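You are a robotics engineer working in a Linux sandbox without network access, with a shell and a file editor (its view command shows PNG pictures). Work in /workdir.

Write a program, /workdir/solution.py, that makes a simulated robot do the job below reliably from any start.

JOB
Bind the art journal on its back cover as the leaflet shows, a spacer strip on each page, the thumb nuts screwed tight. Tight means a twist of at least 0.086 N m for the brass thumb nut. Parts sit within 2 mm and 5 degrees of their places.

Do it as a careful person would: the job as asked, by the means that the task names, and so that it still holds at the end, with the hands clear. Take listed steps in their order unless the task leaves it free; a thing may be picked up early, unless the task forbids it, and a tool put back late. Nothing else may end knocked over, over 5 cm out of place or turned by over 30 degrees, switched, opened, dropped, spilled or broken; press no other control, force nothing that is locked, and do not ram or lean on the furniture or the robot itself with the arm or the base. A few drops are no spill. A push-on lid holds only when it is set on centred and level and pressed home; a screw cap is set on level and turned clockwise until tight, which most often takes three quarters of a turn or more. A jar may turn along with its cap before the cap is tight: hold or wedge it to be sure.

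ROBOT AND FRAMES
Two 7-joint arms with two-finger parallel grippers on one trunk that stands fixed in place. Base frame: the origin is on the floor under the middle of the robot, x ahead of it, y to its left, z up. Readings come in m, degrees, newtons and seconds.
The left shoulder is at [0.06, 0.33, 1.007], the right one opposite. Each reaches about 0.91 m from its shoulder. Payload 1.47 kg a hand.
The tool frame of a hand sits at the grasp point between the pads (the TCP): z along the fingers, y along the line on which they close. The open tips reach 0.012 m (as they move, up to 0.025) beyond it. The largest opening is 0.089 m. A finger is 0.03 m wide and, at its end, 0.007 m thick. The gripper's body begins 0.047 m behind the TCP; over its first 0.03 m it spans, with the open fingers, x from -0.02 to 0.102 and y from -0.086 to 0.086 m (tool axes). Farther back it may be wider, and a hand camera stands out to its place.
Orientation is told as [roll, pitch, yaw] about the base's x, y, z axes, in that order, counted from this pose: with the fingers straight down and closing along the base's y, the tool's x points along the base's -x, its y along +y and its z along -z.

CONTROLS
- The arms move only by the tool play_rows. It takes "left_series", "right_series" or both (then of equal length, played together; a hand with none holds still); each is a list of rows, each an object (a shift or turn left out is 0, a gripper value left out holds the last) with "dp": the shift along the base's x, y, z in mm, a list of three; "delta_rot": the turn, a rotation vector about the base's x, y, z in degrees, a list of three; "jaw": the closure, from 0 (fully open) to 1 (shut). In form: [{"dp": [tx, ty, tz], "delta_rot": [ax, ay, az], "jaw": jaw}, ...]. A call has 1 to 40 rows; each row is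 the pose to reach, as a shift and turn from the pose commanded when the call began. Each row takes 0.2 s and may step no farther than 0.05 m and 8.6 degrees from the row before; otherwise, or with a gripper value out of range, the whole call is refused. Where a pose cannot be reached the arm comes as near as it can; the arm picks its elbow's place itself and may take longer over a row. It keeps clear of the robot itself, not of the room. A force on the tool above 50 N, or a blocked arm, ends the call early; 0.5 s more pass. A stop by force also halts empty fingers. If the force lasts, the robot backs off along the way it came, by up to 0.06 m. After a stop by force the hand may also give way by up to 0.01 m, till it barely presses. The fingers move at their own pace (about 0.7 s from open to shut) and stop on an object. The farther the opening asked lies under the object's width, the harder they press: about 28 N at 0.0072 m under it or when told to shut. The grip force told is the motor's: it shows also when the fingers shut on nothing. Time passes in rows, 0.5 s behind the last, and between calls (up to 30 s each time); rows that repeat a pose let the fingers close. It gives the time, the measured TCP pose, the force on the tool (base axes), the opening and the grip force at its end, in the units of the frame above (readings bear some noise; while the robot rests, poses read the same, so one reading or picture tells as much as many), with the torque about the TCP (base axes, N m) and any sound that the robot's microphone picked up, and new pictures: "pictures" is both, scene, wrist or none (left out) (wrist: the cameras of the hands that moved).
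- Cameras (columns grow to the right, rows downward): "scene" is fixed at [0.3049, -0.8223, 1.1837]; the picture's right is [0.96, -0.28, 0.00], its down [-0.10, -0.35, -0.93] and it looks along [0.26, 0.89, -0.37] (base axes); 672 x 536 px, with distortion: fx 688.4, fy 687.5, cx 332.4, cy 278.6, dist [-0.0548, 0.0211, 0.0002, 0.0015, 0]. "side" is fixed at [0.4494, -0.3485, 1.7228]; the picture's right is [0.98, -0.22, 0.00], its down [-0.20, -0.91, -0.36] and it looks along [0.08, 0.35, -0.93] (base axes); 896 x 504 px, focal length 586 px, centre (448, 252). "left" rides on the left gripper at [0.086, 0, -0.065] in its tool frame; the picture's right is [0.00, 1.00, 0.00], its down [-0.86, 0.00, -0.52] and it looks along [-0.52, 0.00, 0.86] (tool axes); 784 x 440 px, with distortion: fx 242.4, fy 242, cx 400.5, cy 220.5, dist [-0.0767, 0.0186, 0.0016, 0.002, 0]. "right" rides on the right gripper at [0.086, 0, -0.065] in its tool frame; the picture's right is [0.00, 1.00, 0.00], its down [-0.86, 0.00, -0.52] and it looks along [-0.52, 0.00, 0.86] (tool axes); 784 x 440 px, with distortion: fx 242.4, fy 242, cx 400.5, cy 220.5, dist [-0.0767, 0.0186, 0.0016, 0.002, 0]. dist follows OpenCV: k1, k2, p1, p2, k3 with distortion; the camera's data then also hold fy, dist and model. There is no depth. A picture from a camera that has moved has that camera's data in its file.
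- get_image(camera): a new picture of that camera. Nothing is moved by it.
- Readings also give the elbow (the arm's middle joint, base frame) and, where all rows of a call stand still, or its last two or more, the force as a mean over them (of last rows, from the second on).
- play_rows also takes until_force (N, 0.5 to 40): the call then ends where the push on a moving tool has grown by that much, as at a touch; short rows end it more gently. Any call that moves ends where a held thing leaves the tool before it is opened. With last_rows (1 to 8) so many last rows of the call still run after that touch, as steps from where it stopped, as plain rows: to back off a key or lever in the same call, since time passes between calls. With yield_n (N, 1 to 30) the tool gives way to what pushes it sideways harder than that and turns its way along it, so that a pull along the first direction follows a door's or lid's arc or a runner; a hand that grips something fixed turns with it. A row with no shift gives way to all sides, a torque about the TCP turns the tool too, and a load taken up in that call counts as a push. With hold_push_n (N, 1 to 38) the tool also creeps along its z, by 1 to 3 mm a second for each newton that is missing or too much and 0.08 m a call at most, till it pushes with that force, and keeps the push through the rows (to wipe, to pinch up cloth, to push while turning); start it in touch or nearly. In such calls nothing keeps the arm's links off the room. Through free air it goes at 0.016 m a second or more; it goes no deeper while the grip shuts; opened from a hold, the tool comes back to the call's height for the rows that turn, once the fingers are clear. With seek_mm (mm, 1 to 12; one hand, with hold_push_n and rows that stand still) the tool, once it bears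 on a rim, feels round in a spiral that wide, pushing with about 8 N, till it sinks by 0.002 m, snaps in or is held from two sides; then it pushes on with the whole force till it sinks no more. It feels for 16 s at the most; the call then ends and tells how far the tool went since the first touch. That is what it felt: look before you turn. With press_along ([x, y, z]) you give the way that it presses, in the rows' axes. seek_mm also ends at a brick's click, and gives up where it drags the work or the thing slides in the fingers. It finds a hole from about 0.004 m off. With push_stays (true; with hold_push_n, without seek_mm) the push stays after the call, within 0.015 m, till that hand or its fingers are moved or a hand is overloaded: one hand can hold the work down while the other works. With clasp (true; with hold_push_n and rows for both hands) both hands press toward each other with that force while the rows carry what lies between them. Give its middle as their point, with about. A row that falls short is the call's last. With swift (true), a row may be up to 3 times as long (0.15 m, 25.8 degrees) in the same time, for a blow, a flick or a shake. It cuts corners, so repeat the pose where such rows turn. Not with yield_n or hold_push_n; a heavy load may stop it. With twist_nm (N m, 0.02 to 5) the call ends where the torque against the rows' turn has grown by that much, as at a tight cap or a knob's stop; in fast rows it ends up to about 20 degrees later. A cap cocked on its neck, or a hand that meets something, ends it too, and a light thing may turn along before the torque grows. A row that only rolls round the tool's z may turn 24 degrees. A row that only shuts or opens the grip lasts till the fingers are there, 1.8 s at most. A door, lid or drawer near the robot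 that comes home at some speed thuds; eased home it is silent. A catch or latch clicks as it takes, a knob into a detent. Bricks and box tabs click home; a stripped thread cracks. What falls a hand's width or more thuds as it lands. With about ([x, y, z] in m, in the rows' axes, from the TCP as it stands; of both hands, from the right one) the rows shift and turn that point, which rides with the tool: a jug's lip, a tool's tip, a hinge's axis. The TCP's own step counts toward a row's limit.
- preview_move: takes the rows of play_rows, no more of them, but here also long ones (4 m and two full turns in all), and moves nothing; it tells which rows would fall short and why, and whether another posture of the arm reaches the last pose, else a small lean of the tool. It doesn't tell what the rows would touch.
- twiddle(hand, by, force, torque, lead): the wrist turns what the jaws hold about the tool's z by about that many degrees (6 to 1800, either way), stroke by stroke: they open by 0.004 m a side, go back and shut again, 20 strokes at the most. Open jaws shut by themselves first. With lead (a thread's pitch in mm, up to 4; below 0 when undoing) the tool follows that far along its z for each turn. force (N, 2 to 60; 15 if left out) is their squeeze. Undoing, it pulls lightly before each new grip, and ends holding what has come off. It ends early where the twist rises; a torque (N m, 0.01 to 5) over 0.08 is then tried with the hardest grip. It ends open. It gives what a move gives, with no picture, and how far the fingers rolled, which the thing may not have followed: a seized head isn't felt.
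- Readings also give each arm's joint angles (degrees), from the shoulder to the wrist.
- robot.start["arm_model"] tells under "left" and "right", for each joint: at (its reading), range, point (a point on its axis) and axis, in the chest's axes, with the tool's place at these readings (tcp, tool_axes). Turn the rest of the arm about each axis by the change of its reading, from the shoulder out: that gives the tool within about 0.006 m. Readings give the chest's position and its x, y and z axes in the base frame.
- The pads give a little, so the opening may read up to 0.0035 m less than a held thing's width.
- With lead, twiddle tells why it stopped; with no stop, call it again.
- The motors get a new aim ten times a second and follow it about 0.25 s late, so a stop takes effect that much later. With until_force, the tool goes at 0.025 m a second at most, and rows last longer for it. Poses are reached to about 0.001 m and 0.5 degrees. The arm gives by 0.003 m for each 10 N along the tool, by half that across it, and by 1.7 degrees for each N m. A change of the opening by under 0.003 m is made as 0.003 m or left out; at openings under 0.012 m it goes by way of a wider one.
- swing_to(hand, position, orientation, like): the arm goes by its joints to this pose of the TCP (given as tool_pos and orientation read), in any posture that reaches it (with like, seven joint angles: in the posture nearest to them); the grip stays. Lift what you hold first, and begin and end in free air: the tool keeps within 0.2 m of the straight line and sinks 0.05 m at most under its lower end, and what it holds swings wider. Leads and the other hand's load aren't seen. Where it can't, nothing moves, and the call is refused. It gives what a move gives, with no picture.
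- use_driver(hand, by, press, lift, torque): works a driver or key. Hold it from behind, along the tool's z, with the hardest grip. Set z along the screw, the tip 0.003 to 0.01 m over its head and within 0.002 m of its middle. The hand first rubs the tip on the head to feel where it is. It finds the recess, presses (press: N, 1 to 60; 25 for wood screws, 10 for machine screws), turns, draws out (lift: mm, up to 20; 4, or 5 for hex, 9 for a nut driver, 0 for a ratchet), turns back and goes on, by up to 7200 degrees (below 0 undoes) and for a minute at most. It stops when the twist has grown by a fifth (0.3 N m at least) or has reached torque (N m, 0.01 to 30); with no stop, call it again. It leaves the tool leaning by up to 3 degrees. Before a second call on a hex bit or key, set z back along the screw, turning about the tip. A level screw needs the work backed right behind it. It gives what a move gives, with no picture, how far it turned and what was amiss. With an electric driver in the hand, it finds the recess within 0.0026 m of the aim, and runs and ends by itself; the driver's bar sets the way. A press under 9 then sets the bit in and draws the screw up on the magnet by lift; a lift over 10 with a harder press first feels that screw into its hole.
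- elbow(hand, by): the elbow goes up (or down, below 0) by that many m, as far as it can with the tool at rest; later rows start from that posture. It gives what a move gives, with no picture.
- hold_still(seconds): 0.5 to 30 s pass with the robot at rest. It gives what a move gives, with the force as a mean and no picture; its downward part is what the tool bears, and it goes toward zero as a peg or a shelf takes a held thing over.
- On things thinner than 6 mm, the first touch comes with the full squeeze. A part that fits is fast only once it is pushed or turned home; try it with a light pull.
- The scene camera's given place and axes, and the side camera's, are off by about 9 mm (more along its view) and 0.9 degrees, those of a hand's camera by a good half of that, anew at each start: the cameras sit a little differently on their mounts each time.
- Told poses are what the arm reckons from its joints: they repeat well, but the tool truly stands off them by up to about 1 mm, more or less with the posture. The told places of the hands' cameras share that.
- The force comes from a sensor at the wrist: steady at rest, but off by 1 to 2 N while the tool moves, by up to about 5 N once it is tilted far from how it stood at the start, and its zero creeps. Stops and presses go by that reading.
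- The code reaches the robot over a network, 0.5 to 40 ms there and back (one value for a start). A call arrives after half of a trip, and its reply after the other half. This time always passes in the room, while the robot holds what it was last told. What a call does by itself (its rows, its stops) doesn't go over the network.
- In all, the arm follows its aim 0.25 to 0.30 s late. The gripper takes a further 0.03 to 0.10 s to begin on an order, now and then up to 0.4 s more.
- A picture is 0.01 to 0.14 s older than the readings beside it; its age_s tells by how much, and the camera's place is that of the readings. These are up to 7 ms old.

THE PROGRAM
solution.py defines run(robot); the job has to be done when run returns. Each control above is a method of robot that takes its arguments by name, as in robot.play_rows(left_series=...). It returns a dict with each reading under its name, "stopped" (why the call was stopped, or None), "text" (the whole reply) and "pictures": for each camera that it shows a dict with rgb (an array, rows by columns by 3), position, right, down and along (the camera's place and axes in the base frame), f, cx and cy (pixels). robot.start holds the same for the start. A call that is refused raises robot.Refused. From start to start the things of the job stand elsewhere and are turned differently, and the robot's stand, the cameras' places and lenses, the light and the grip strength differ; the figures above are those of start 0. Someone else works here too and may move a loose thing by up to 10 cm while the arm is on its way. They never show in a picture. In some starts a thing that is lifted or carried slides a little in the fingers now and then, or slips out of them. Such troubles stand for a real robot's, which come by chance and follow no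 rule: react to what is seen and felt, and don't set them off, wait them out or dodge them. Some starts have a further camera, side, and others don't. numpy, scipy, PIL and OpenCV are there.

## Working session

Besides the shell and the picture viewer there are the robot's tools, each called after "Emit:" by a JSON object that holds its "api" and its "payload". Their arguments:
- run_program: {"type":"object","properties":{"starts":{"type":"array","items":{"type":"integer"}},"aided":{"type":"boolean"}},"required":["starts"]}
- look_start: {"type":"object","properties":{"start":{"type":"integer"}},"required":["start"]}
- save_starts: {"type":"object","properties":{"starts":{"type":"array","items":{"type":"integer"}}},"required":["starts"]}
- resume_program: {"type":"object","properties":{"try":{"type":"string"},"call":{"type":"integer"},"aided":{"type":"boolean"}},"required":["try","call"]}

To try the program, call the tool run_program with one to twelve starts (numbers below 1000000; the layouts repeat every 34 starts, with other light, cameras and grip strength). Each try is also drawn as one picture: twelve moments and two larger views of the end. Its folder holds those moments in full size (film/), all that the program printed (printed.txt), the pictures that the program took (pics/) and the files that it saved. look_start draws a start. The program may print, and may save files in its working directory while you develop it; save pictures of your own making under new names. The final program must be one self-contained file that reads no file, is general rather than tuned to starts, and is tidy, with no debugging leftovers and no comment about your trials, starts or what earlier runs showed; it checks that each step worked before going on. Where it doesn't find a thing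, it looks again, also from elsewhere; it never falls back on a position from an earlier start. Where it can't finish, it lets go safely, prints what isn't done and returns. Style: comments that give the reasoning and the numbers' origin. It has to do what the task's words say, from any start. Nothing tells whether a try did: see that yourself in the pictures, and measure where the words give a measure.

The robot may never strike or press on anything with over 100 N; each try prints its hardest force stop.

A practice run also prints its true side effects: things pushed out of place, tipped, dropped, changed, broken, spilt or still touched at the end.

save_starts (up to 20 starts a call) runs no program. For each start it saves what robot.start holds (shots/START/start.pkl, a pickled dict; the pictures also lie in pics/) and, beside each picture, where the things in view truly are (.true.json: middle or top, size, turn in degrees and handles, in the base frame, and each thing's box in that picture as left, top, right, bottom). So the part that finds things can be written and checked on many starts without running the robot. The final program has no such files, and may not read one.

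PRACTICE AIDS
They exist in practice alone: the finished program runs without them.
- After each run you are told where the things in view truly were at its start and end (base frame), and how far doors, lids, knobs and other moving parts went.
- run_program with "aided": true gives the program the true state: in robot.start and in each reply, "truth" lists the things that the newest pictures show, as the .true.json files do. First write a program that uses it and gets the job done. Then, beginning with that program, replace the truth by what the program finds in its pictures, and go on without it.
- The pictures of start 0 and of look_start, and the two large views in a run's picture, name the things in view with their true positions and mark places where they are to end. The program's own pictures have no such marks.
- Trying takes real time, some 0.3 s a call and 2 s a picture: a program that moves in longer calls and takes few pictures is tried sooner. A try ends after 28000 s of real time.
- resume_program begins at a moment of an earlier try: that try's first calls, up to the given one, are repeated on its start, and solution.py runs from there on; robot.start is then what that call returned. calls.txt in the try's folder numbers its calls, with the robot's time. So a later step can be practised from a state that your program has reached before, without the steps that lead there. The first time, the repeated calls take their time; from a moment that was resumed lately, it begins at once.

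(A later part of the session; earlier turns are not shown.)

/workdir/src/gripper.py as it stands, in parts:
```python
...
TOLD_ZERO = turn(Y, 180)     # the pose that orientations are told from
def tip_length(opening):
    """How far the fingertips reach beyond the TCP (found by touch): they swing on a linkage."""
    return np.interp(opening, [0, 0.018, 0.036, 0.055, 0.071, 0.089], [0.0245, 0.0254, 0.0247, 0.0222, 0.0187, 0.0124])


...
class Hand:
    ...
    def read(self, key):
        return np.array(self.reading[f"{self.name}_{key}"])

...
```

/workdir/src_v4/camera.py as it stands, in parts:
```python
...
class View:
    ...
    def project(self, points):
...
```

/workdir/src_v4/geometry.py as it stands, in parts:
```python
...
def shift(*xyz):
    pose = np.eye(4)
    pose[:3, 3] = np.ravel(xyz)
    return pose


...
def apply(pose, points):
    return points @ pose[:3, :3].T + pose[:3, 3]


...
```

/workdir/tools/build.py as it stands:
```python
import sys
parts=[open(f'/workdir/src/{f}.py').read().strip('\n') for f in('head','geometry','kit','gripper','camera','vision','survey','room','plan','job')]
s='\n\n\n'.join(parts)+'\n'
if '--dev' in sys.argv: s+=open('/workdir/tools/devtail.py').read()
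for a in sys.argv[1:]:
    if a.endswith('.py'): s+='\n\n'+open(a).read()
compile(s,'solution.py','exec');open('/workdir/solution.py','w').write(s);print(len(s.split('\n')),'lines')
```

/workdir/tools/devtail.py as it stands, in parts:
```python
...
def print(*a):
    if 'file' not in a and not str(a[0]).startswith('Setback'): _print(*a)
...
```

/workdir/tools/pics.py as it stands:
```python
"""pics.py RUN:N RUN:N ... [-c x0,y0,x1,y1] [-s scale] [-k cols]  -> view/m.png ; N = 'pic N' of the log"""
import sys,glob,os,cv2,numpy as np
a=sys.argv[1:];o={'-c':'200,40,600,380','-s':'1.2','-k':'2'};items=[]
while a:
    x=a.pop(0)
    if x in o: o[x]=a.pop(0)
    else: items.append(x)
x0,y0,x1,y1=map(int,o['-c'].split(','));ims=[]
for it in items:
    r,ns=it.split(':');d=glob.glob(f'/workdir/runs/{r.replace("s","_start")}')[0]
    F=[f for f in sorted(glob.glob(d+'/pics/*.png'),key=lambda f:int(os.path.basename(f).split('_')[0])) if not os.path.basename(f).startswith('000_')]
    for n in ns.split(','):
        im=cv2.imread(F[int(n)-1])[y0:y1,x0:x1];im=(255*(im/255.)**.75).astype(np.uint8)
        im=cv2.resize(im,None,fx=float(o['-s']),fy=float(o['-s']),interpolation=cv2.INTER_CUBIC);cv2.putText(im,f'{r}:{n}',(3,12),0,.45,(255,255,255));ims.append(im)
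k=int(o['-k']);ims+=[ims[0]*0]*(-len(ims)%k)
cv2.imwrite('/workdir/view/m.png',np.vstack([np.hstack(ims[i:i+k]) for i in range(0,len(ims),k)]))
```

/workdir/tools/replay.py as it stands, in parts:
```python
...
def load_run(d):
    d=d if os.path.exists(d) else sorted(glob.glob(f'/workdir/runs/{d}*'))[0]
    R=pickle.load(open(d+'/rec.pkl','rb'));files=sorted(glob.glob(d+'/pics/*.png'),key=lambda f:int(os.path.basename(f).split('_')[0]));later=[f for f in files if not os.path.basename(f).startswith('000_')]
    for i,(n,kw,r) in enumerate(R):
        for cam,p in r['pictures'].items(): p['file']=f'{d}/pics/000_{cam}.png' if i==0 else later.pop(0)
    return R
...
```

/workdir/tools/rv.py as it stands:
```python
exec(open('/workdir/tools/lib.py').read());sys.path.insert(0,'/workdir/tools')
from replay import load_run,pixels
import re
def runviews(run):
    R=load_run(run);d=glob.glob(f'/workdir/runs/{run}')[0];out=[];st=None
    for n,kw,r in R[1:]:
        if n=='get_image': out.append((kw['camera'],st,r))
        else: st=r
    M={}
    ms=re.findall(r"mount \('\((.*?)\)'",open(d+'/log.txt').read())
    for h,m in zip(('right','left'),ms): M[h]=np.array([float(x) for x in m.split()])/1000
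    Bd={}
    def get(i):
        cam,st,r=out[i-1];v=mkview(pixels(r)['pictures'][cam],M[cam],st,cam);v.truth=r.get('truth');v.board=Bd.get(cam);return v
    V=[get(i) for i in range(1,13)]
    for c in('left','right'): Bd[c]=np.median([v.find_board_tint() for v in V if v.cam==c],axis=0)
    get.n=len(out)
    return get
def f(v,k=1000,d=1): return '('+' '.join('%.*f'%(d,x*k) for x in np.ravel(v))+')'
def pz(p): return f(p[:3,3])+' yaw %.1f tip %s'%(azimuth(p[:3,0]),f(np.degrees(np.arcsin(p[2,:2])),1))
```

Emit:
{"api": "run_program", "payload": {"starts": [56,50,45,39,36,51], "aided": true}}

```text
start 56: the program ran to its end; ended at 1000 s after 558 calls; force stops 0; side effects: none; picture: runs/019_start56/film.png
truly, at the start (base frame, m): blue page middle [0.542, 0.311, 0.76], turned -90.0 degrees; spacer strip middle [0.528, 0.151, 0.758], turned -90.0 degrees; yellow page middle [0.626, -0.161, 0.76], turned -90.0 degrees; spacer strip middle [0.528, -0.001, 0.758], turned -90.0 degrees; green page middle [0.71, 0.311, 0.76], turned -90.0 degrees; spacer strip middle [0.572, 0.151, 0.758], turned -90.0 degrees; pink page middle [0.626, 0.311, 0.76], turned -90.0 degrees; spacer strip middle [0.572, -0.001, 0.758], turned -90.0 degrees; front cover middle [0.71, -0.161, 0.758], turned -90.0 degrees; cream washer middle [0.542, -0.13, 0.758], turned -90.0 degrees; cream washer middle [0.542, -0.19, 0.758], turned -90.0 degrees; brass thumb nut middle [0.611, 0.184, 0.755], turned -21.0 degrees; brass thumb nut middle [0.723, -0.01, 0.755], turned -10.0 degrees; letter y block middle [0.591, -0.303, 0.762], turned -90.0 degrees; letter k block middle [0.591, -0.351, 0.762], turned -90.0 degrees; letter e block middle [0.646, -0.303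, 0.762], turned -90.0 degrees
truly, at the end (base frame, m): blue page middle [0.648, 0.073, 0.763], turned -89.0 degrees; spacer strip middle [0.668, 0.074, 0.764], turned 90.0 degrees; yellow page middle [0.649, 0.074, 0.768], turned -90.0 degrees; spacer strip middle [0.529, -0.003, 0.758], turned -90.0 degrees; green page middle [0.711, 0.309, 0.76], turned -90.0 degrees; spacer strip middle [0.602, 0.075, 0.75], turned -92.0 degrees; pink page middle [0.626, 0.309, 0.76], turned -89.0 degrees; spacer strip middle [0.569, -0.003, 0.758], turned -87.0 degrees; front cover middle [0.711, -0.163, 0.758], turned -90.0 degrees; cream washer middle [0.543, -0.132, 0.758], turned -90.0 degrees; cream washer middle [0.543, -0.192, 0.758], turned -90.0 degrees; brass thumb nut middle [0.612, 0.182, 0.755], turned -21.0 degrees; brass thumb nut middle [0.724, -0.012, 0.755], turned -10.0 degrees; back cover middle [0.648, 0.073, 0.776], turned -90.0 degrees; binding board middle [0.627, 0.073, 0.75], turned -90.0 degrees; journal leaflet middle [0.819, 0.075, 0.883], turned -90.0 degrees
time up

start 50: the program ran to its end; ended at 683 s after 368 calls; force stops 0; side effects: none; picture: runs/019_start50/film.png
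truly, at the start (base frame, m): blue page middle [0.592, 0.261, 0.76], turned -90.0 degrees; spacer strip middle [0.578, 0.101, 0.758], turned -90.0 degrees; yellow page middle [0.676, -0.211, 0.76], turned -90.0 degrees; spacer strip middle [0.578, -0.051, 0.758], turned -90.0 degrees; green page middle [0.76, 0.261, 0.76], turned -90.0 degrees; spacer strip middle [0.622, 0.101, 0.758], turned -90.0 degrees; pink page middle [0.676, 0.261, 0.76], turned -90.0 degrees; spacer strip middle [0.622, -0.051, 0.758], turned -90.0 degrees; front cover middle [0.76, -0.211, 0.758], turned -90.0 degrees; cream washer middle [0.592, -0.18, 0.758], turned -90.0 degrees; cream washer middle [0.592, -0.24, 0.758], turned -90.0 degrees; brass thumb nut middle [0.734, -0.069, 0.755], turned 151.0 degrees; brass thumb nut middle [0.585, -0.31, 0.746], turned 88.0 degrees; letter y block middle [0.641, -0.353, 0.762], turned -90.0 degrees; letter k block middle [0.641, -0.401, 0.762], turned -90.0 degrees; binding board middle [0.676, 0.025, 0.75], turned -90.0 degrees
truly, at the end (base frame, m): blue page middle [0.699, 0.025, 0.763], turned -90.0 degrees; spacer strip middle [0.657, 0.037, 0.75], turned -85.0 degrees; yellow page middle [0.676, -0.211, 0.76], turned -90.0 degrees; spacer strip middle [0.578, -0.051, 0.758], turned -90.0 degrees; green page middle [0.76, 0.261, 0.76], turned -90.0 degrees; spacer strip middle [0.605, 0.113, 0.75], turned -75.0 degrees; pink page middle [0.676, 0.262, 0.76], turned -90.0 degrees; spacer strip middle [0.621, -0.051, 0.758], turned -89.0 degrees; front cover middle [0.76, -0.211, 0.758], turned -90.0 degrees; cream washer middle [0.592, -0.18, 0.758], turned -90.0 degrees; cream washer middle [0.592, -0.24, 0.758], turned -90.0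 degrees; brass thumb nut middle [0.734, -0.069, 0.755], turned 151.0 degrees; brass thumb nut middle [0.585, -0.31, 0.746], turned 88.0 degrees; letter u block middle [0.641, -0.449, 0.762], turned -90.0 degrees; letter k block middle [0.641, -0.401, 0.762], turned -90.0 degrees; letter y block middle [0.641, -0.353, 0.762], turned -90.0 degrees

start 45: the program ran to its end; ended at 1003 s after 549 calls; force stops 0; side effects: none; picture: runs/019_start45/film.png
truly, at the start (base frame, m): blue page middle [0.642, 0.261, 0.76], turned -90.0 degrees; spacer strip middle [0.628, 0.101, 0.758], turned -90.0 degrees; yellow page middle [0.726, -0.211, 0.76], turned -90.0 degrees; spacer strip middle [0.628, -0.051, 0.758], turned -90.0 degrees; green page middle [0.81, 0.261, 0.76], turned -90.0 degrees; spacer strip middle [0.672, 0.101, 0.758], turned -90.0 degrees; pink page middle [0.726, 0.261, 0.76], turned -90.0 degrees; spacer strip middle [0.672, -0.051, 0.758], turned -90.0 degrees; front cover middle [0.81, -0.211, 0.758], turned -90.0 degrees; cream washer middle [0.642, -0.18, 0.758], turned -90.0 degrees; cream washer middle [0.642, -0.24, 0.758], turned -90.0 degrees; brass thumb nut middle [0.627, -0.147, 0.755], turned -18.0 degrees; brass thumb nut middle [0.704, 0.146, 0.755], turned -48.0 degrees; binding board middle [0.726, 0.025, 0.75], turned -90.0 degrees; back cover middle [0.748, 0.025, 0.776], turned -90.0 degrees; letter y block middle [0.691, -0.353, 0.762], turned -90.0 degrees
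truly, at the end (base frame, m): blue page middle [0.749, 0.025, 0.763], turned -90.0 degrees; spacer strip middle [0.768, 0.024, 0.764], turned -90.0 degrees; yellow page middle [0.749, 0.025, 0.768], turned -90.0 degrees; spacer strip middle [0.628, -0.052, 0.758], turned -90.0 degrees; green page middle [0.81, 0.26, 0.76], turned -90.0 degrees; spacer strip middle [0.768, 0.025, 0.769], turned -90.0 degrees; pink page middle [0.726, 0.26, 0.76], turned -90.0 degrees; spacer strip middle [0.672, -0.052, 0.758], turned -90.0 degrees; front cover middle [0.81, -0.212, 0.758], turned -90.0 degrees; cream washer middle [0.642, -0.181, 0.758], turned -90.0 degrees; cream washer middle [0.642, -0.241, 0.758], turned -90.0 degrees; brass thumb nut middle [0.627, -0.148, 0.755], turned -18.0 degrees; brass thumb nut middle [0.704, 0.148, 0.755], turned -46.0 degrees; back cover middle [0.748, 0.024, 0.776], turned -90.0 degrees; binding board middle [0.726, 0.024, 0.75], turned -90.0 degrees; journal leaflet middle [0.919, 0.025, 0.883], turned -90.0 degrees
time up

start 39: the program ran to its end; ended at 1002 s after 542 calls; force stops 0; side effects: binding board is still touched; picture: runs/019_start39/film.png
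truly, at the start (base frame, m): blue page middle [0.592, 0.111, 0.76], turned -90.0 degrees; spacer strip middle [0.578, -0.049, 0.758], turned -90.0 degrees; yellow page middle [0.676, -0.361, 0.76], turned -90.0 degrees; spacer strip middle [0.578, -0.201, 0.758], turned -90.0 degrees; green page middle [0.76, 0.111, 0.76], turned -90.0 degrees; spacer strip middle [0.622, -0.049, 0.758], turned -90.0 degrees; pink page middle [0.676, 0.111, 0.76], turned -90.0 degrees; spacer strip middle [0.622, -0.201, 0.758], turned -90.0 degrees; front cover middle [0.76, -0.361, 0.758], turned -90.0 degrees; cream washer middle [0.592, -0.33, 0.758], turned -90.0 degrees; cream washer middle [0.592, -0.39, 0.758], turned -90.0 degrees; brass thumb nut middle [0.547, -0.154, 0.746], turned -91.0 degrees; brass thumb nut middle [0.769, -0.147, 0.755], turned -82.0 degrees; letter y block middle [0.641, -0.503, 0.762], turned -90.0 degrees; letter e block middle [0.696, -0.503, 0.762], turned -90.0 degrees; letter k block middle [0.641, -0.551, 0.762], turned -90.0 degrees
truly, at the end (base frame, m): blue page middle [0.699, -0.124, 0.763], turned -90.0 degrees; spacer strip middle [0.579, -0.049, 0.758], turned -90.0 degrees; yellow page middle [0.699, -0.125, 0.768], turned -90.0 degrees; spacer strip middle [0.718, -0.125, 0.764], turned -90.0 degrees; green page middle [0.761, 0.111, 0.76], turned -90.0 degrees; spacer strip middle [0.621, -0.057, 0.758], turned -91.0 degrees; pink page middle [0.677, 0.111, 0.76], turned -90.0 degrees; spacer strip middle [0.654, -0.205, 0.75], turned -89.0 degrees; front cover middle [0.76, -0.361, 0.758], turned -90.0 degrees; cream washer middle [0.592, -0.33, 0.758], turned -90.0 degrees; cream washer middle [0.592, -0.39, 0.758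], turned -90.0 degrees; brass thumb nut middle [0.547, -0.154, 0.746], turned -91.0 degrees; brass thumb nut middle [0.77, -0.147, 0.755], turned -82.0 degrees; binding board middle [0.677, -0.125, 0.75], turned -90.0 degrees; back cover middle [0.699, -0.125, 0.776], turned -90.0 degrees; journal leaflet middle [0.869, -0.125, 0.883], turned -90.0 degrees
time up

start 36: the program ran to its end; ended at 669 s after 429 calls; force stops 0; side effects: none; picture: runs/019_start36/film.png
truly, at the start (base frame, m): blue page middle [0.542, 0.261, 0.76], turned -90.0 degrees; spacer strip middle [0.528, 0.101, 0.758], turned -90.0 degrees; yellow page middle [0.626, -0.211, 0.76], turned -90.0 degrees; spacer strip middle [0.528, -0.051, 0.758], turned -90.0 degrees; green page middle [0.71, 0.261, 0.76], turned -90.0 degrees; spacer strip middle [0.572, 0.101, 0.758], turned -90.0 degrees; pink page middle [0.626, 0.261, 0.76], turned -90.0 degrees; spacer strip middle [0.572, -0.051, 0.758], turned -90.0 degrees; front cover middle [0.71, -0.211, 0.758], turned -90.0 degrees; cream washer middle [0.542, -0.18, 0.758], turned -90.0 degrees; cream washer middle [0.542, -0.24, 0.758], turned -90.0 degrees; brass thumb nut middle [0.686, 0.139, 0.755], turned -41.0 degrees; brass thumb nut middle [0.799, -0.252, 0.746], turned -128.0 degrees; binding board middle [0.626, 0.025, 0.75], turned -90.0 degrees; back cover middle [0.648, 0.025, 0.776], turned -90.0 degrees
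truly, at the end (base frame, m): blue page middle [0.542, 0.261, 0.76], turned -90.0 degrees; spacer strip middle [0.528, 0.101, 0.758], turned -90.0 degrees; yellow page middle [0.626, -0.211, 0.76], turned -90.0 degrees; spacer strip middle [0.528, -0.051, 0.758], turned -90.0 degrees; green page middle [0.71, 0.261, 0.76], turned -90.0 degrees; spacer strip middle [0.572, 0.101, 0.758], turned -90.0 degrees; pink page middle [0.626, 0.261, 0.76], turned -90.0 degrees; spacer strip middle [0.572, -0.051, 0.758], turned -90.0 degrees; front cover middle [0.711, -0.211, 0.758], turned -90.0 degrees; cream washer middle [0.667, -0.017, 0.761], turned 72.0 degrees; cream washer middle [0.542, -0.24, 0.758], turned -90.0 degrees; brass thumb nut middle [0.686, 0.139, 0.755], turned -41.0 degrees; brass thumb nut middle [0.748, -0.132, 0.757], turned 106.0 degrees; letter u block middle [0.591, -0.449, 0.762], turned -90.0 degrees; letter k block middle [0.591, -0.401, 0.762], turned -90.0 degrees; letter s block middle [0.646, -0.449, 0.762], turned -90.0 degrees

start 51: the program ran to its end; ended at 1000 s after 527 calls; force stops 0; side effects: aj nut0 is still touched; picture: runs/019_start51/film.png
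truly, at the start (base frame, m): blue page middle [0.592, 0.161, 0.76], turned -90.0 degrees; spacer strip middle [0.578, 0.001, 0.758], turned -90.0 degrees; yellow page middle [0.676, -0.311, 0.76], turned -90.0 degrees; spacer strip middle [0.578, -0.151, 0.758], turned -90.0 degrees; green page middle [0.76, 0.161, 0.76], turned -90.0 degrees; spacer strip middle [0.622, 0.001, 0.758], turned -90.0 degrees; pink page middle [0.676, 0.161, 0.76], turned -90.0 degrees; spacer strip middle [0.622, -0.151, 0.758], turned -90.0 degrees; front cover middle [0.76, -0.311, 0.758], turned -90.0 degrees; cream washer middle [0.592, -0.28, 0.758], turned -90.0 degrees; cream washer middle [0.592, -0.34, 0.758], turned -90.0 degrees; brass thumb nut middle [0.672, -0.163, 0.755], turned -124.0 degrees; brass thumb nut middle [0.838, -0.35, 0.746], turned 172.0 degrees; letter u block middle [0.641, -0.549, 0.762], turned -90.0 degrees; letter k block middle [0.641, -0.501, 0.762], turned -90.0 degrees
truly, at the end (base frame, m): blue page middle [0.592, 0.161, 0.76], turned -90.0 degrees; spacer strip middle [0.578, 0.001, 0.758], turned -90.0 degrees; yellow page middle [0.676, -0.311, 0.76], turned -90.0 degrees; spacer strip middle [0.578, -0.151, 0.758], turned -90.0 degrees; green page middle [0.76, 0.161, 0.76], turned -90.0 degrees; spacer strip middle [0.622, 0.001, 0.758], turned -90.0 degrees; pink page middle [0.676, 0.161, 0.76], turned -90.0 degrees; spacer strip middle [0.622, -0.151, 0.758], turned -90.0 degrees; front cover middle [0.76, -0.311, 0.758], turned -90.0 degrees; cream washer middle [0.718, -0.117, 0.761], turned -146.0 degrees; cream washer middle [0.592, -0.34, 0.758], turned -90.0 degrees; brass thumb nut middle [0.716, -0.116, 0.816], turned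 26.0 degrees; brass thumb nut middle [0.838, -0.35, 0.746], turned 172.0 degrees; back cover middle [0.698, -0.075, 0.776], turned -90.0 degrees; binding board middle [0.676, -0.075, 0.75], turned -90.0 degrees; journal leaflet middle [0.873, -0.076, 0.883], turned -91.0 degrees
time up
```

```bash
cd /workdir; for s in 56 50 45 39 36 51; do echo "--- $s"; python3 tools/ev.py 019s$s; done
```

```text
--- 56
1 blue p :  L0
    DROP-16,10 [p19 -16 9 z62 t0,2 T60-65 t0] L0 LAID L0
    DROP-82,236 [p28 -80 236 z55 t0,-9 T49-65 t11] - SLIDE(0,40) [p31 -76 277 z54 t0,-10 T49-64 t10] L8 LAID L0
    DROP-16,130 [p40 -12 129 z60 t-4,-11 T49-74 t12] L4 LAID L0
2 spacer :  L0
    DROP-46,0 [p54 -46 -0 z49 t-0,0 T49-52 t0] - SLIDE(2,-80) [p57 -46 -4 z50 t-1,0 T49-52 t0] - SLIDE(1,-60) [p60 -46 -4 z50 t-1,0 T49-52 t0] - SLIDE(1,-40) [p63 -46 -4 z49 t-0,-0 T49-52 t0] - SLIDE(-1,40) [p66 -46 36 z49 t-0,0 T49-52 t0] L32 SLIDE(-0,4) LAID L0
    DROP0,20 [p75 1 19 z66 t0,-0 T62-70 t16] L0 NOGRIP; [p80 6 19 z65 t0,0 T62-68 t12] L0 LAID L0
3 yellow :  R0
    DROP-16,-30 [p96 -18 -30 z67 t0,1 T65-71 t0] R20 LAID L0 OTHERWISE; L0
    DROP-16,-125 [p106 -19 -128 z56 t-6,1 T49-66 t5] L4 LAID L0 sk
4 TIME UP :  L0
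    DROP-46,0
--- 50
1 blue p :  L0
    DROP-84,236 [p19 -84 236 z55 t-0,-12 T49-66 t12] - SLIDE(-1,40) [p22 -79 277 z54 t-0,-11 T49-64 t11] L16 LAID L0
    DROP-30,236 [p31 -30 235 z62 t0,0 T62-68 t0] L0
    DROP-5,0 [p38 -7 -2 z74 t0,29 TERR3 60-92 t30] L0 LAID L0
2 XX spa :  L4
    DROP-46,43 [p52 -46 43 z49 t0,-0 T49-52 t0] L0 SLIDE(-1,40) MET; [p57 -46 43 z48 t-0,-0 T49-52 t0] L0 SLIDE(-1,60) [p60 -46 104 z49 t-0,0 T49-52 t0] L0
    DROP-30,20 [p67 -41 21 z48 t0,0 T49-52 t0] - SLIDE(1,-6) [p70 -41 15 z49 t-0,0 T49-52 t0] - SLIDENone the spacer strip cannot be got at; [p73 -41 15 z49 t-0,-0 T49-52 t0] - SLIDENone the spacer strip cannot be got at; [p76 -41 15 z48 t-0,-0 T49-52 t0] - SLIDENone the spacer strip cannot be got at; [p79 -41 15 z49 t-0,0 T49-52 t0] - SLIDENone the spacer strip cannot be got at; [p82 -41 15 z49 t0,0 T49-52 t0] - SLIDE(0,-4) [p85 -41 12 z49 t0,-0 T49-52 t0] - SLIDENone the spacer strip cannot be got at; [p88 -41 12 z49 t0,-0 T49-52 t0] - SLIDENone the spacer strip cannot be got at;
--- 45
1 blue p :  L24
    DROP-16,20 [p19 -16 20 z61 t-0,1 T60-65 t0] L0p-4 LAID L24
    DROP-80,236 [p28 -81 235 z55 t-0,-11 T49-65 t11] - SLIDE(1,-40) [p31 -76 195 z54 t0,-9 T49-64 t10] L24 SLIDENone LAID L24
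2 spacer :  L40
    DROP-46,10 [p45 -45 9 z50 t-1,-0 T49-52 t0] - SLIDE(-1,-80) [p48 -45 -16 z49 t-1,0 T49-52 t0] - SLIDE(0,-40) [p51 -43 -49 z50 t-1,-0 T49-52 t0] R0 LAID L40 the spacer strip has slid in the fingers so that ; LAID? [p61 -121 73 z58 t-1,0 T57-60 t0] L40 sk
3 yellow :  R36
    DROP-16,-30 [p75 -16 -31 z67 t-0,1 T65-71 t0] R32 LAID L24 OTHERWISE; L24 sk
4 TIME UP :  L36 NOTTHERE; [p89 -81 74 z58 t-0,0 T57-60 t0] L36
    DROP-46,10 [p94 -46 11 z50 t-1,0 T49-52 t0] - SLIDE(2,-60) [p97 -46 5 z50 t-1,0 T49-52 t0] - SLIDE(2,-80) [p100 -45 -4 z50 t-1,0 T49-52 t0] - SLIDE(-2,56) [p103 -44 53 z49 t-0,0 T49-52 t0] L12 SLIDENone LAID L36 the spacer strip has slid in the fingers so that ; LAID L36
--- 39
1 blue p :  R0
    DROP-6,0 [p19 -6 1 z75 t0,31 T60-93 t32] R-4 NOGRIP; [p24 -6 1 z74 t0,31 T59-93 t32] L4 SLIDE(-80,0) [p27 -6 1 z74 t0,30 T60-92 t31] R-4 NOGRIP; [p32 -6 2 z74 t0,31 T59-93 t32] R0 SLIDE(-6,0) [p35 -6 2 z74 t0,31 T59-93 t32] R0 LAID R0 OTHERWISE; R0
    DROP-16,110 [p45 -18 109 z57 t6,1 T49-67 t6] L0 LAID R0 sk
2 spacer :  R0
    DROP-44,-20 [p59 -44 -19 z49 t0,-0 T49-52 t0] - SLIDE(0,-60) [p62 -44 -20 z49 t0,-0 T49-52 t0] - SLIDE(1,-80) [p65 -42 -102 z49 t0,-0 T49-52 t0] R0
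    DROP8,0 [p72 8 -0 z64 t-1,0 T62-65 t0] R0 LAID R0
3 yellow :  R0
    DROP-16,-30 [p86 -17 -30 z66 t0,-1 T65-71 t0] R16 LAID R0 OTHERWISE; R0
    DROP-16,-125 [p96 -16 -125 z55 t-6,0 T49-66 t5] R-4 LAID R0 OTHERWISE; R0 sk
4 TIME UP :  R0 NOTTHERE; [p110 -97 -83 z49 t-0,0 T49-52 t0] R0
    DROP-44,-20 [p115 -45 -20 z49 t0,0 T49-52 t0] - SLIDE(0,-60) [p118 -43 -80 z49 t-0,-0 T49-52 t0] R0
--- 36
1 washer :  L0
    DROP-106,-203 [p19 -106 -205 z59 t0,-0 T57-60 t0] R0
    DROP-104,-201 [p26 -95 -187 z51 t0,0 T49-52 t180] R0
    DROP-33,-113 [p33 -33 -113 z51 t0,0 T49-52 t180] R0
    DROP-35,-112 [p40 -35 -113 z51 t-0,-0 T49-52 t180] R0
2 XX thu :  R-12
    DROP23,-48 [p52 55 -71 z51 t0,0 T49-61 t0] R0
    DROP91,-173 [none] [p74 101 -158 z54 t-0,-0 T45-68 t106] - SLIDENone the thumb nut cannot be got at; [p77 101 -158 z53 t-0,-0 T45-68 t106] - SLIDENone the thumb nut cannot be got at; [p80 100 -158 z53 t0,-0 T45-68 t106] - SLIDENone the thumb nut cannot be got at; [p83 100 -158 z53 t0,-0 T45-68 t106] - SLIDENone the thumb nut cannot be got at; [p86 100 -158 z52 t0,-0 T45-68 t106] - SLIDENone the thumb nut cannot be got at; [p89 100 -158 z53 t-0,-0 T45-68 t106] - SLIDENone the thumb nut cannot be got at; [p92 100 -158 z54 t-0,-0 T45-68 t106] - SLIDENone the thumb nut cannot be got at; [none] [none] [p113 -40 -185 z51 t-0,0 TERR143 45-68 t106] - SLIDENone the thumb nut cannot be got at;
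--- 51
1 washer :  R0
    DROP-22,-96 [p19 -17 -107 z49 t0,-0 T49-52 t180] R0
    DROP-35,-118 [p26 -36 -116 z50 t-0,-0 T49-52 t180] R0
    DROP14,-51 [p33 12 -52 z61 t-0,-0 T60-63 t0] R0
    DROP21,-44 [p40 20 -41 z61 t-0,-0 T60-63 t0]
2 TIME UP :  R0
    DROP-25,-91 [p47 -26 -89 z50 t0,0 T49-61 t0] R0
    DROP-26,-91 [p54 -27 -89 z49 t-0,-0 T49-61 t0] R0
    DROP-18,-81 [p61 -19 -79 z49 t0,-0 T49-61 t0] R0
    DROP-3,-69 [p68 -3 -95 z52 t0,0 T49-61 t180] R0 the nut did not go onto its post; LAID R0 the nut did not go onto its post; LAID R0 the nut did not go onto its post; LAID R0
```

```bash
cd /workdir; for s in 56 45 39 50; do echo "--- $s"; grep -A8 "SLIDE (" runs/019_start$s/log.txt | grep "SLIDE (\|until\|left " | sed 's/STOP the force on the tool ch/STOP/; s/cpu [0-9]*//; s/  #[0-9]* //' | awk '/SLIDE/{printf "\n"} {printf "%s |", $0}' | sed 's/  */ /g' | cut -c1-270; done
```

```text
--- 56

 SLIDE (0 40) ('left', '(568.6 231.6 778.2) yaw -90.3 tip (0.0 0.0)', np.False_, 88) |t200 l n18 until=3 (568.8 231.4 777.8) F(-0.3 0.1 0.1) Tz0.00 w4.5 | left -0.4 |t204 l n12 until=4 (569.0 276.8 778.6) F(-0.2 0.2 -0.3) Tz0.00 w4.0 |
 SLIDE (2 -80) ('left', '(601.1 155.0 775.0) yaw -88.9 tip (0.0 0.0)', np.True_, 99) |t428 l n15 until=3 (601.4 154.8 774.4) F(0.1 -0.1 0.9) Tz0.01 w4.5 STOP | left 2.4 |t429 l n22 until=4 (601.3 149.3 774.4) F(0.3 0.0 0.3) Tz0.00 w4.7 STOP |
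 SLIDE (1 -60) ('left', '(601.6 151.7 775.0) yaw -88.8 tip (0.0 0.0)', np.True_, 103) |t470 l n15 until=3 (602.2 151.3 774.4) F(0.4 -0.2 0.9) Tz-0.01 w4.5 STOP | left 2.4 |t472 l n17 until=4 (602.4 148.0 774.5) F(0.4 -0.3 0.6) Tz-0.01 w4.5 STOP |
 SLIDE (1 -40) ('left', '(593.8 150.8 775.0) yaw -88.8 tip (0.0 0.0)', np.True_, 113) |t512 l n15 until=3 (593.8 150.9 777.5) F(0.6 0.1 1.1) Tz0.00 w3.2 STOP | left 5.5 |t515 l n12 until=4 (595.0 105.8 777.7) F(0.7 0.2 0.4) Tz-0.01 w3.5 |
 SLIDE (-1 40) ('left', '(597.1 -8.7 775.0) yaw -88.9 tip (0.0 0.0)', np.True_, 225) |t560 l n15 until=3 (597.0 -8.6 774.1) F(0.1 0.4 0.5) Tz-0.01 w0.8 STOP | left 2.1 |t562 l n12 until=4 (596.7 36.4 774.4) F(0.9 0.2 0.4) Tz-0.01 w4.0 |
 SLIDE (-0 4) ('left', '(596.7 31.1 775.0) yaw -89.1 tip (0.0 0.0)', np.True_, 352) |
--- 45

 SLIDE (1 -40) ('left', '(676.7 340.4 775.5) yaw -89.1 tip (0.0 0.0)', np.True_, 90) |t205 l n21 until=3 (676.5 340.1 774.5) F(0.1 -0.3 0.3) Tz-0.01 w4.8 STOP | left 2.0 |t208 l n12 until=4 (676.9 295.4 774.1) F(0.2 0.6 -0.4) Tz-0.01 w4.8 |
 SLIDE (-1 -80) ('left', '(695.9 113.9 775.5) yaw -90.4 tip (0.0 0.0)', np.True_, 118) |t360 l n15 until=3 (696.1 113.9 774.0) F(0.1 -0.1 -0.1) Tz0.00 w3.1 STOP | left 1.5 |t362 l n22 until=4 (696.1 88.7 774.1) F(0.2 -0.3 -0.1) Tz0.01 w3.1 STOP |
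 SLIDE (0 -40) ('left', '(695.5 89.2 775.5) yaw -89.9 tip (0.0 0.0)', np.True_, 111) |t401 l n15 until=3 (695.5 89.3 774.2) F(0.1 -0.1 0.3) Tz0.00 w4.1 STOP | left 1.7 |t404 l n12 until=4 (695.4 55.3 774.2) F(0.1 0.1 0.2) Tz0.01 w4.1 STOP |
 SLIDE (2 -60) ('left', '(700.7 116.2 775.5) yaw -88.5 tip (0.0 0.0)', np.True_, 107) |t792 l n15 until=3 (700.6 116.4 774.2) F(-0.5 0.0 1.7) Tz0.00 w3.6 | left 1.7 |t794 l n17 until=4 (700.8 107.1 774.1) F(-1.2 -1.2 2.1) Tz0.00 w3.6 STOP |
 SLIDE (2 -80) ('left', '(700.3 110.0 775.5) yaw -88.2 tip (0.0 0.0)', np.True_, 103) |t833 l n15 until=3 (700.6 110.7 773.9) F(-0.3 -0.3 0.0) Tz0.02 w3.6 STOP | left 1.4 |t835 l n22 until=4 (701.0 98.3 774.1) F(-0.3 -0.1 -0.4) Tz0.02 w4.1 STOP |
 SLIDE (-2 56) ('left', '(698.2 -51.5 778.7) yaw -88.2 tip (16.0 0.0)', np.True_, 235) |t875 l n15 until=3 (698.1 -51.4 777.3) F(0.2 0.1 0.1) Tz0.01 w4.1 STOP | left 1.6 |t879 l n16 until=4 (695.9 9.5 777.3) F(0.1 -0.4 -0.6) Tz0.02 w4.3 |
--- 39

 SLIDE (-80 0) ('right', '(727.9 -123.4 802.1) yaw 89.8 tip (0.0 0.0)', np.False_, 57) |t171 r n31 until=3 (728.6 -123.5 806.0) F(-0.2 0.2 0.9) Tz0.00 w3.5 STOP | left 3.9 |
 SLIDE (-6 0) ('right', '(728.1 -123.2 801.9) yaw 90.0 tip (0.0 0.0)', np.False_, 78) |t248 r n31 until=3 (727.8 -122.9 806.1) F(0.2 0.2 0.6) Tz0.00 w3.8 STOP | left 4.2 |
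 SLIDE (0 -60) ('right', '(645.3 -63.9 774.8) yaw 90.4 tip (0.0 0.0)', np.True_, 112) |t497 r n15 until=3 (646.2 -63.8 776.8) F(0.5 0.2 1.4) Tz0.00 w4.9 STOP | left 5.0 |t501 r n17 until=4 (645.5 -128.6 776.8) F(0.3 0.2 0.2) Tz0.00 w4.9 |
 SLIDE (1 -80) ('right', '(645.5 -65.0 774.8) yaw 90.5 tip (0.0 0.0)', np.True_, 99) |t543 r n15 until=3 (645.7 -64.6 773.9) F(0.1 0.0 0.8) Tz0.00 w4.6 STOP | left 2.1 |t548 r n22 until=4 (646.6 -150.4 773.8) F(0.3 0.4 0.2) Tz-0.01 w4.6 |
 SLIDE (0 -60) ('right', '(644.9 -64.8 774.8) yaw 90.2 tip (0.0 0.0)', np.True_, 86) |t965 r n15 until=3 (644.8 -65.1 773.8) F(0.6 0.2 0.3) Tz-0.01 w3.2 STOP | left 2.0 |t969 r n17 until=4 (644.9 -129.9 774.2) F(0.7 0.3 -0.1) Tz-0.01 w3.2 |
--- 50

 SLIDE (-1 40) ('left', '(625.7 182.1 775.3) yaw -88.9 tip (0.0 0.0)', np.True_, 97) |t133 l n22 until=3 (625.6 182.1 773.9) F(-0.6 0.5 1.2) Tz-0.02 w2.3 STOP | left 1.6 |t136 l n12 until=4 (625.1 227.7 774.0) F(0.0 0.1 0.3) Tz0.00 w3.6 |
 SLIDE (-1 40) ('left', '(645.9 -10.8 775.3) yaw -88.8 tip (0.0 0.0)', np.True_, 136) |
 SLIDE (-1 60) ('left', '(645.8 -11.0 775.3) yaw -88.9 tip (0.0 0.0)', np.True_, 155) |t458 l n15 until=3 (645.9 -10.8 773.9) F(0.2 0.1 0.5) Tz0.00 w3.2 STOP | left 1.6 |t463 l n17 until=4 (644.6 53.7 775.3) F(0.2 -0.3 0.2) Tz-0.01 w3.2 |
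 SLIDE (1 -6) ('left', '(649.8 127.1 775.3) yaw -84.8 tip (0.0 0.0)', np.True_, 417) |t542 l n15 until=3 (649.5 127.2 773.5) F(-0.2 -0.1 1.5) Tz0.01 w0.0 STOP | left 1.2 |t543 l n3 until=4 (650.6 116.0 774.0) F(-0.3 0.3 1.0) Tz0.01 w4.0 |
 SLIDE (0 -4) ('left', '(650.1 121.1 775.3) yaw -84.6 tip (0.0 0.0)', np.True_, 576) |t641 l n15 until=3 (649.9 121.0 773.7) F(0.1 0.1 0.4) Tz0.00 w4.0 STOP | left 1.4 |t642 l n3 until=4 (650.6 112.3 774.0) F(0.1 0.3 0.7) Tz0.00 w4.0 |
```

```bash
cd /workdir; python3 tools/pics.py 019s39:58,59,62 019s56:62,63 019s50:70 -c 230,60,570,330 -s 1.5 -k 3; grep -B3 -A9 "SLIDE (0 -60)" runs/019_start39/log.txt | head -14 | cut -c1-220
```

```text
    fit spacer strip 3 (653.7 -143.8 748.9) yaw -89.6 tip (0.1 -0.0) sup (0.95 0.54 0.90 0.76) b0.09  TRUE (654 -144) z (749 752) yaw -89.0 tilt 0
    ASTRAY spacer strip (653.7 -143.8 748.9) yaw -89.6 tip (0.1 -0.0) TRUE (654 -144) z (749 752) yaw -89.0 tilt 0
== spacer strip (653.7 -143.8 748.9) yaw -89.6 tip (0.1 -0.0) None cpu 80 wall 618
    SLIDE (0 -60) cpu 91 ('right', '(645.3 -63.9 774.8) yaw 90.4 tip (0.0 0.0)', np.True_, 112)
  #259 t492 r n23  (645.6 -63.5 836.6) F(0.2 0.3 0.1) Tz-0.01 w4.9  
  #260 t493 r n5  (645.2 -63.7 793.7) F(0.2 0.1 0.2) Tz0.00 w4.9  
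  #261 t497 r n15 until=3 (646.2 -63.8 776.8) F(0.5 0.2 1.4) Tz0.00 w4.9 STOP the force on the tool ch 
    left 5.0
  #262 t501 r n17 until=4 (645.5 -128.6 776.8) F(0.3 0.2 0.2) Tz0.00 w4.9  
  #263 t502 r n1  (645.8 -126.1 777.1) F(0.4 0.2 0.1) Tz0.00 w4.9  
  #264 t502 r n1  (645.4 -125.8 781.6) F(0.0 0.3 0.0) Tz-0.01 w11.9  
!! SETBACK the spacer strip had to be pushed clear
  #265 t504 r n4  (645.2 -125.8 837.5) F(0.2 0.2 0.0) Tz-0.01 w11.9  
--
```

View /workdir/view/m.png

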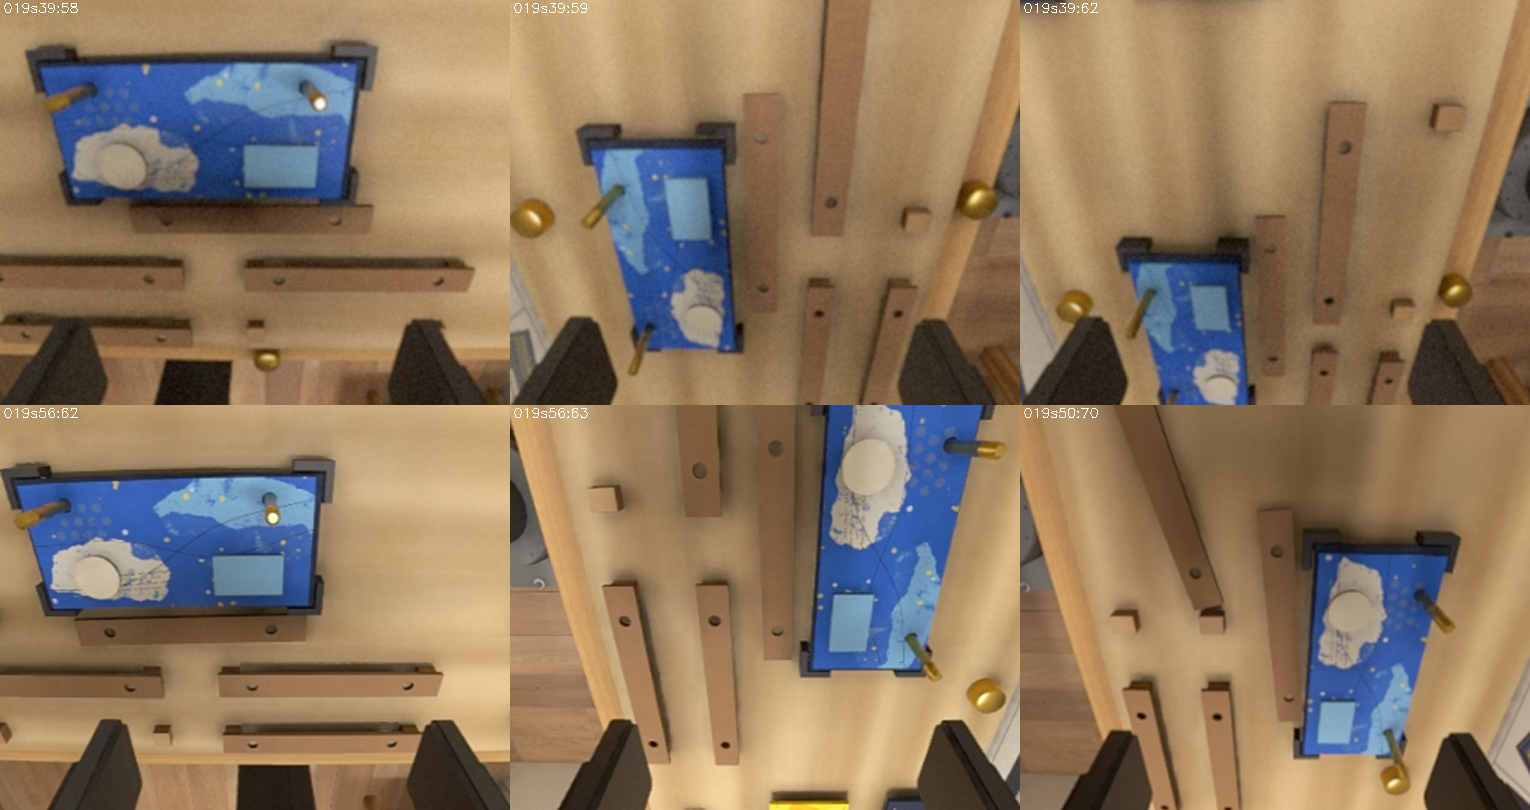

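```bash
cd /workdir; cat > tools/w2.py <<'E'
exec(open('/workdir/tools/rv.py').read())
R=load_run('019_start56');out=[];st=None
for n,kw,r in R[1:]:
    if n=='get_image': out.append((kw['camera'],st,r))
    else: st=r
g=runviews('019_start56');ims=[]
for i in (15,50):
    cam,st,r=out[i-1];v=g(i);w=st[cam+'_gripper_width']
    T=shift(st[cam+'_tool_pos']);T[:3,:3]=Rot.from_euler('xyz',st[cam+'_orientation'],degrees=True).as_matrix();T=T@TOLD_ZERO
    ys=np.arange(-.008,.04,.0001);zs=np.arange(-.06,.006,.0001)
    for side in (1,-1):
        P=np.dstack([np.full((len(zs),len(ys)),.015),*np.meshgrid(side*(ys+w/2),zs+tip_length(w))])
        px=v.project(apply(T,P)).astype(np.float32);im=cv2.remap(v.rgb,px[...,0],px[...,1],cv2.INTER_CUBIC)
        im=(255*(im/255.)**.5).astype(np.uint8)[...,::-1].copy()
        for y in range(0,40,5): cv2.line(im,(80+y*10,0),(80+y*10,660),(0,255,0) if y%10==0 else (0,120,0),1)
        for z in range(0,60,10): cv2.line(im,(0,600-z*10),(480,600-z*10),(0,255,0),1)
        ims.append(im)
    print(w)
cv2.imwrite('view/m.png',cv2.resize(np.hstack(ims),None,fx=.75,fy=.75))
E
python3 tools/build.py >/dev/null; python3 tools/w2.py
```

```text
0.062
0.0215
```

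View /workdir/view/m.png

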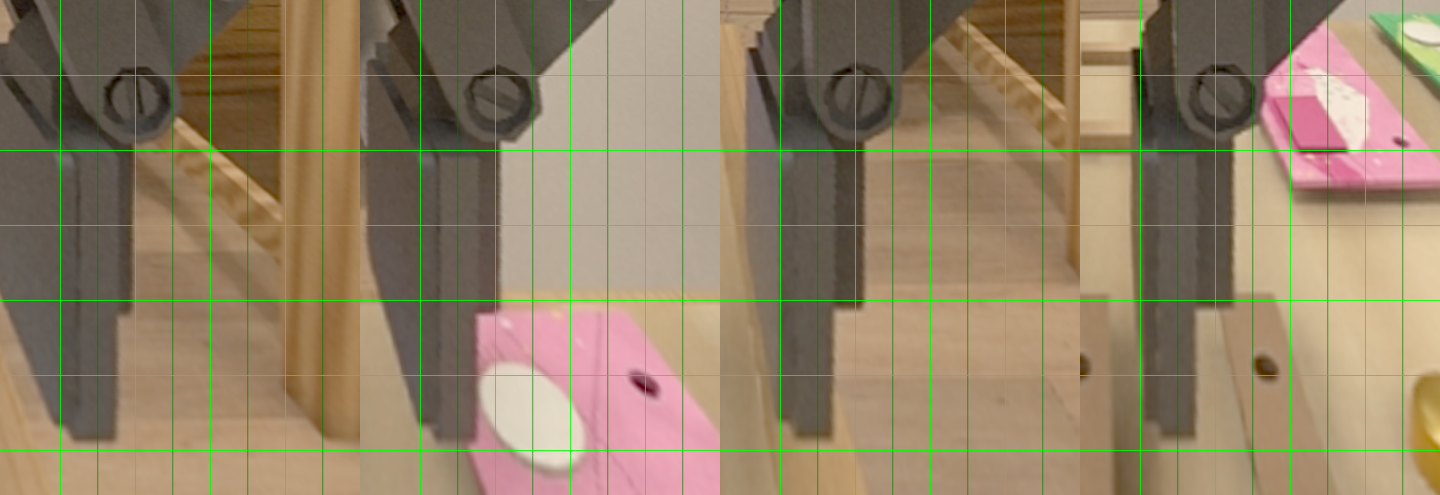

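```bash
cd /workdir; for s in 39 50; do grep -A12 "^== blue.*tip (\S* \(29\|3[01]\)\.[0-9]) [lr]" runs/019_start$s/log.txt | grep "^==\|until\|left -\?[0-9]\| n2 " | cut -c1-150; done; grep -B12 "slid in the" runs/019_start45/log.txt | grep -v "pic " | cut -c1-190 | tail -9
```

```text
== blue page (691.5 -123.8 774.6) yaw -90.1 tip (0.2 31.1) right roll -4 pitch 0 off -0 c103 facing -180 cpu 20 wall 159
  #78 t132 r n35 until=3 (687.9 -124.5 788.9) F(0.1 0.1 0.0) Tz-0.01 w60.9  
    left 0.1
  #79 t133 r n2  (689.0 -123.7 795.5) F(-0.3 0.1 1.3) Tz0.00 w45.1 STOP the held thing left the  
  #80 t134 r n2  (689.4 -123.8 794.6) F(0.0 0.2 -0.1) Tz-0.01 w61.2  
== blue page (692.0 -123.3 774.4) yaw -90.2 tip (0.1 31.0) left roll 4 pitch 0 off 10 c113 facing 0 cpu 27 wall 215
  #92 t164 r n2  (728.2 -123.2 848.2) F(0.0 0.3 0.1) Tz0.00 w3.5  
  #93 t171 r n31 until=3 (728.6 -123.5 806.0) F(-0.2 0.2 0.9) Tz0.00 w3.5 STOP the force on the tool ch 
    left 3.9
  #95 t174 r n2  (728.1 -123.6 837.2) F(0.0 0.3 -0.1) Tz0.00 w11.5  
== blue page (691.8 -123.3 774.1) yaw -90.0 tip (0.0 30.0) right roll -4 pitch 0 off -0 c99 facing -180 cpu 40 wall 268
  #111 t206 r n33 until=3 (687.5 -123.1 787.3) F(0.0 0.2 0.2) Tz0.00 w60.9  
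    left -0.9
  #112 t208 r n2  (689.0 -122.3 795.4) F(-2.1 -1.1 8.3) Tz0.14 w44.1  
  #113 t210 r n2  (689.6 -122.3 797.5) F(0.1 0.1 0.0) Tz-0.01 w60.9  
== blue page (692.2 -123.2 774.2) yaw -90.0 tip (0.1 31.0) right roll 0 pitch 0 off 10 c127 facing -180 cpu 48 wall 330
  #125 t241 r n2  (727.6 -123.0 847.6) F(0.1 0.3 0.1) Tz0.00 w3.8  
  #126 t248 r n31 until=3 (727.8 -122.9 806.1) F(0.2 0.2 0.6) Tz0.00 w3.8 STOP the force on the tool ch 
    left 4.2
  #128 t250 r n2  (727.8 -122.8 837.0) F(0.3 0.3 0.3) Tz0.00 w11.9  
== blue page (692.2 -122.9 774.3) yaw -90.1 tip (0.2 30.9) right roll 0 pitch 0 off -0 c119 facing -180 cpu 62 wall 377
  #144 t285 r n35 until=3 (688.5 -123.6 787.5) F(0.3 0.2 0.4) Tz0.00 w60.9  
    left 0.2
  #145 t287 r n2  (688.1 -123.4 787.6) F(-2.6 0.9 0.9) Tz0.01 w53.9  
== blue page (691.4 23.8 773.6) yaw -89.7 tip (0.0 29.0) left roll 0 pitch 0 off -0 c89 facing 0 cpu 53 wall 384
  #166 t295 l n33 until=3 (688.0 23.9 785.8) F(0.0 0.1 0.4) Tz0.00 w60.8  
    left -0.5
  #167 t296 l n2  (687.9 23.9 786.0) F(-0.1 0.2 0.5) Tz-0.02 w54.0  
    fit spacer strip 2 (628.9 101.8 758.4) yaw -89.5 tip (0.1 0.0) sup (0.98 0.72 0.82 0.88) b-0.00  TRUE (629 101) z (757 760) yaw -90.0 tilt 0
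    fit spacer strip 2 (628.9 101.8 758.4) yaw -89.5 tip (0.1 0.0) sup (0.98 0.72 0.82 0.88) b-0.00  TRUE (629 101) z (757 760) yaw -90.0 tilt 0
  #511 t945 l n13 until=3 (628.0 127.5 780.7) F(0.2 -0.1 -0.3) Tz0.02 w21.6  
    left -1.1
  #512 t946 l n2  (628.1 127.4 780.7) F(0.2 -0.2 -0.2) Tz0.03 w15.1  
  #513 t947 l n4  (628.1 127.7 841.3) F(0.2 0.1 -0.3) Tz0.01 w15.1  
  #514 t950 l n8  (767.4 50.4 841.9) F(0.0 -0.3 -0.2) Tz0.03 w15.1  
    fit spacer strip 1 (767.2 25.0 819.2) yaw -89.6 tip (-0.2 0.1) sup (0.99 0.85 0.86 0.93) b0.05  TRUE (767 24) z (817 821) yaw -90.0 tilt 1
!! SETBACK the spacer strip has slid in the fingers so that the arm falls short
```

```bash
cd /workdir; python3 tools/pics.py 019s36:72,73,74 019s51:66,67,68 -c 230,60,570,330 -s 1.5 -k 3; grep -A25 "DROP thumb nut 91" runs/019_start36/log.txt | grep -v "pic " | cut -c1-170 | head -8;  grep -B8 "DROP thumb nut 91" runs/019_start36/log.txt | grep -v "pic " | cut -c1-170; grep -B3 "DROP thumb nut -3" runs/019_start51/log.txt | cut -c1-170
```

```text
DROP thumb nut 91 -173
  #244 t397 r n2  (738.8 -145.3 800.4) F(-4.0 -1.7 1.2) Tz0.01 w25.2  
  #245 t398 r n2  (738.3 -144.2 799.3) F(-0.5 0.0 -0.3) Tz0.01 w0.0  
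!! SETBACK dropped
  #247 t400 r n2  (738.3 -145.1 800.5) F(-5.8 -3.1 2.4) Tz-0.02 w24.1  
  #248 t402 r n3  (738.9 -147.5 835.5) F(-0.5 0.2 -0.7) Tz0.00 w24.8  
  #249 t404 r n7  (710.4 -140.1 847.7) F(0.0 -0.2 -0.2) Tz0.01 w88.8  
  #252 t408 r n15  (688.4 -138.6 847.8) F(-0.4 0.2 -0.2) Tz0.01 w88.8  
    fit thumb nut 2 (703.4 -46.2 749.7) yaw 0.0 tip (0.0 0.0) sup (0.88 0.74 0.92 0.84) b-0.03  TRUE (703 -46) z (749 761) yaw -142.0 tilt 0
    fit thumb nut 2 (703.4 -46.2 749.7) yaw 0.0 tip (0.0 0.0) sup (0.88 0.74 0.92 0.84) b-0.03  TRUE (703 -46) z (749 761) yaw -142.0 tilt 0
  #240 t390 r n20 until=3 (703.7 -46.1 777.1) F(-0.7 0.4 -0.5) Tz0.00 w24.4  
    left 0.0
  #241 t392 r n2  (703.6 -46.0 777.0) F(-0.6 -0.2 -0.2) Tz0.00 w17.8  
  #242 t393 r n5  (703.4 -46.1 837.6) F(-0.5 0.7 -0.5) Tz0.01 w17.8  
  #243 t395 r n6  (738.6 -143.2 800.0) F(-6.3 3.7 2.8) Tz0.37 w17.8  
DROP thumb nut 91 -173
  #275 t424 r n2  (679.0 -165.9 775.2) F(0.4 -0.5 -0.4) Tz0.01 w18.1  
  #276 t425 r n5  (679.2 -166.5 838.1) F(0.3 -0.6 -0.4) Tz0.01 w18.1  
  #277 t426 r n4  (698.3 -152.9 838.0) F(0.2 -0.2 -0.3) Tz0.01 w18.1  
DROP thumb nut -3 -69
```

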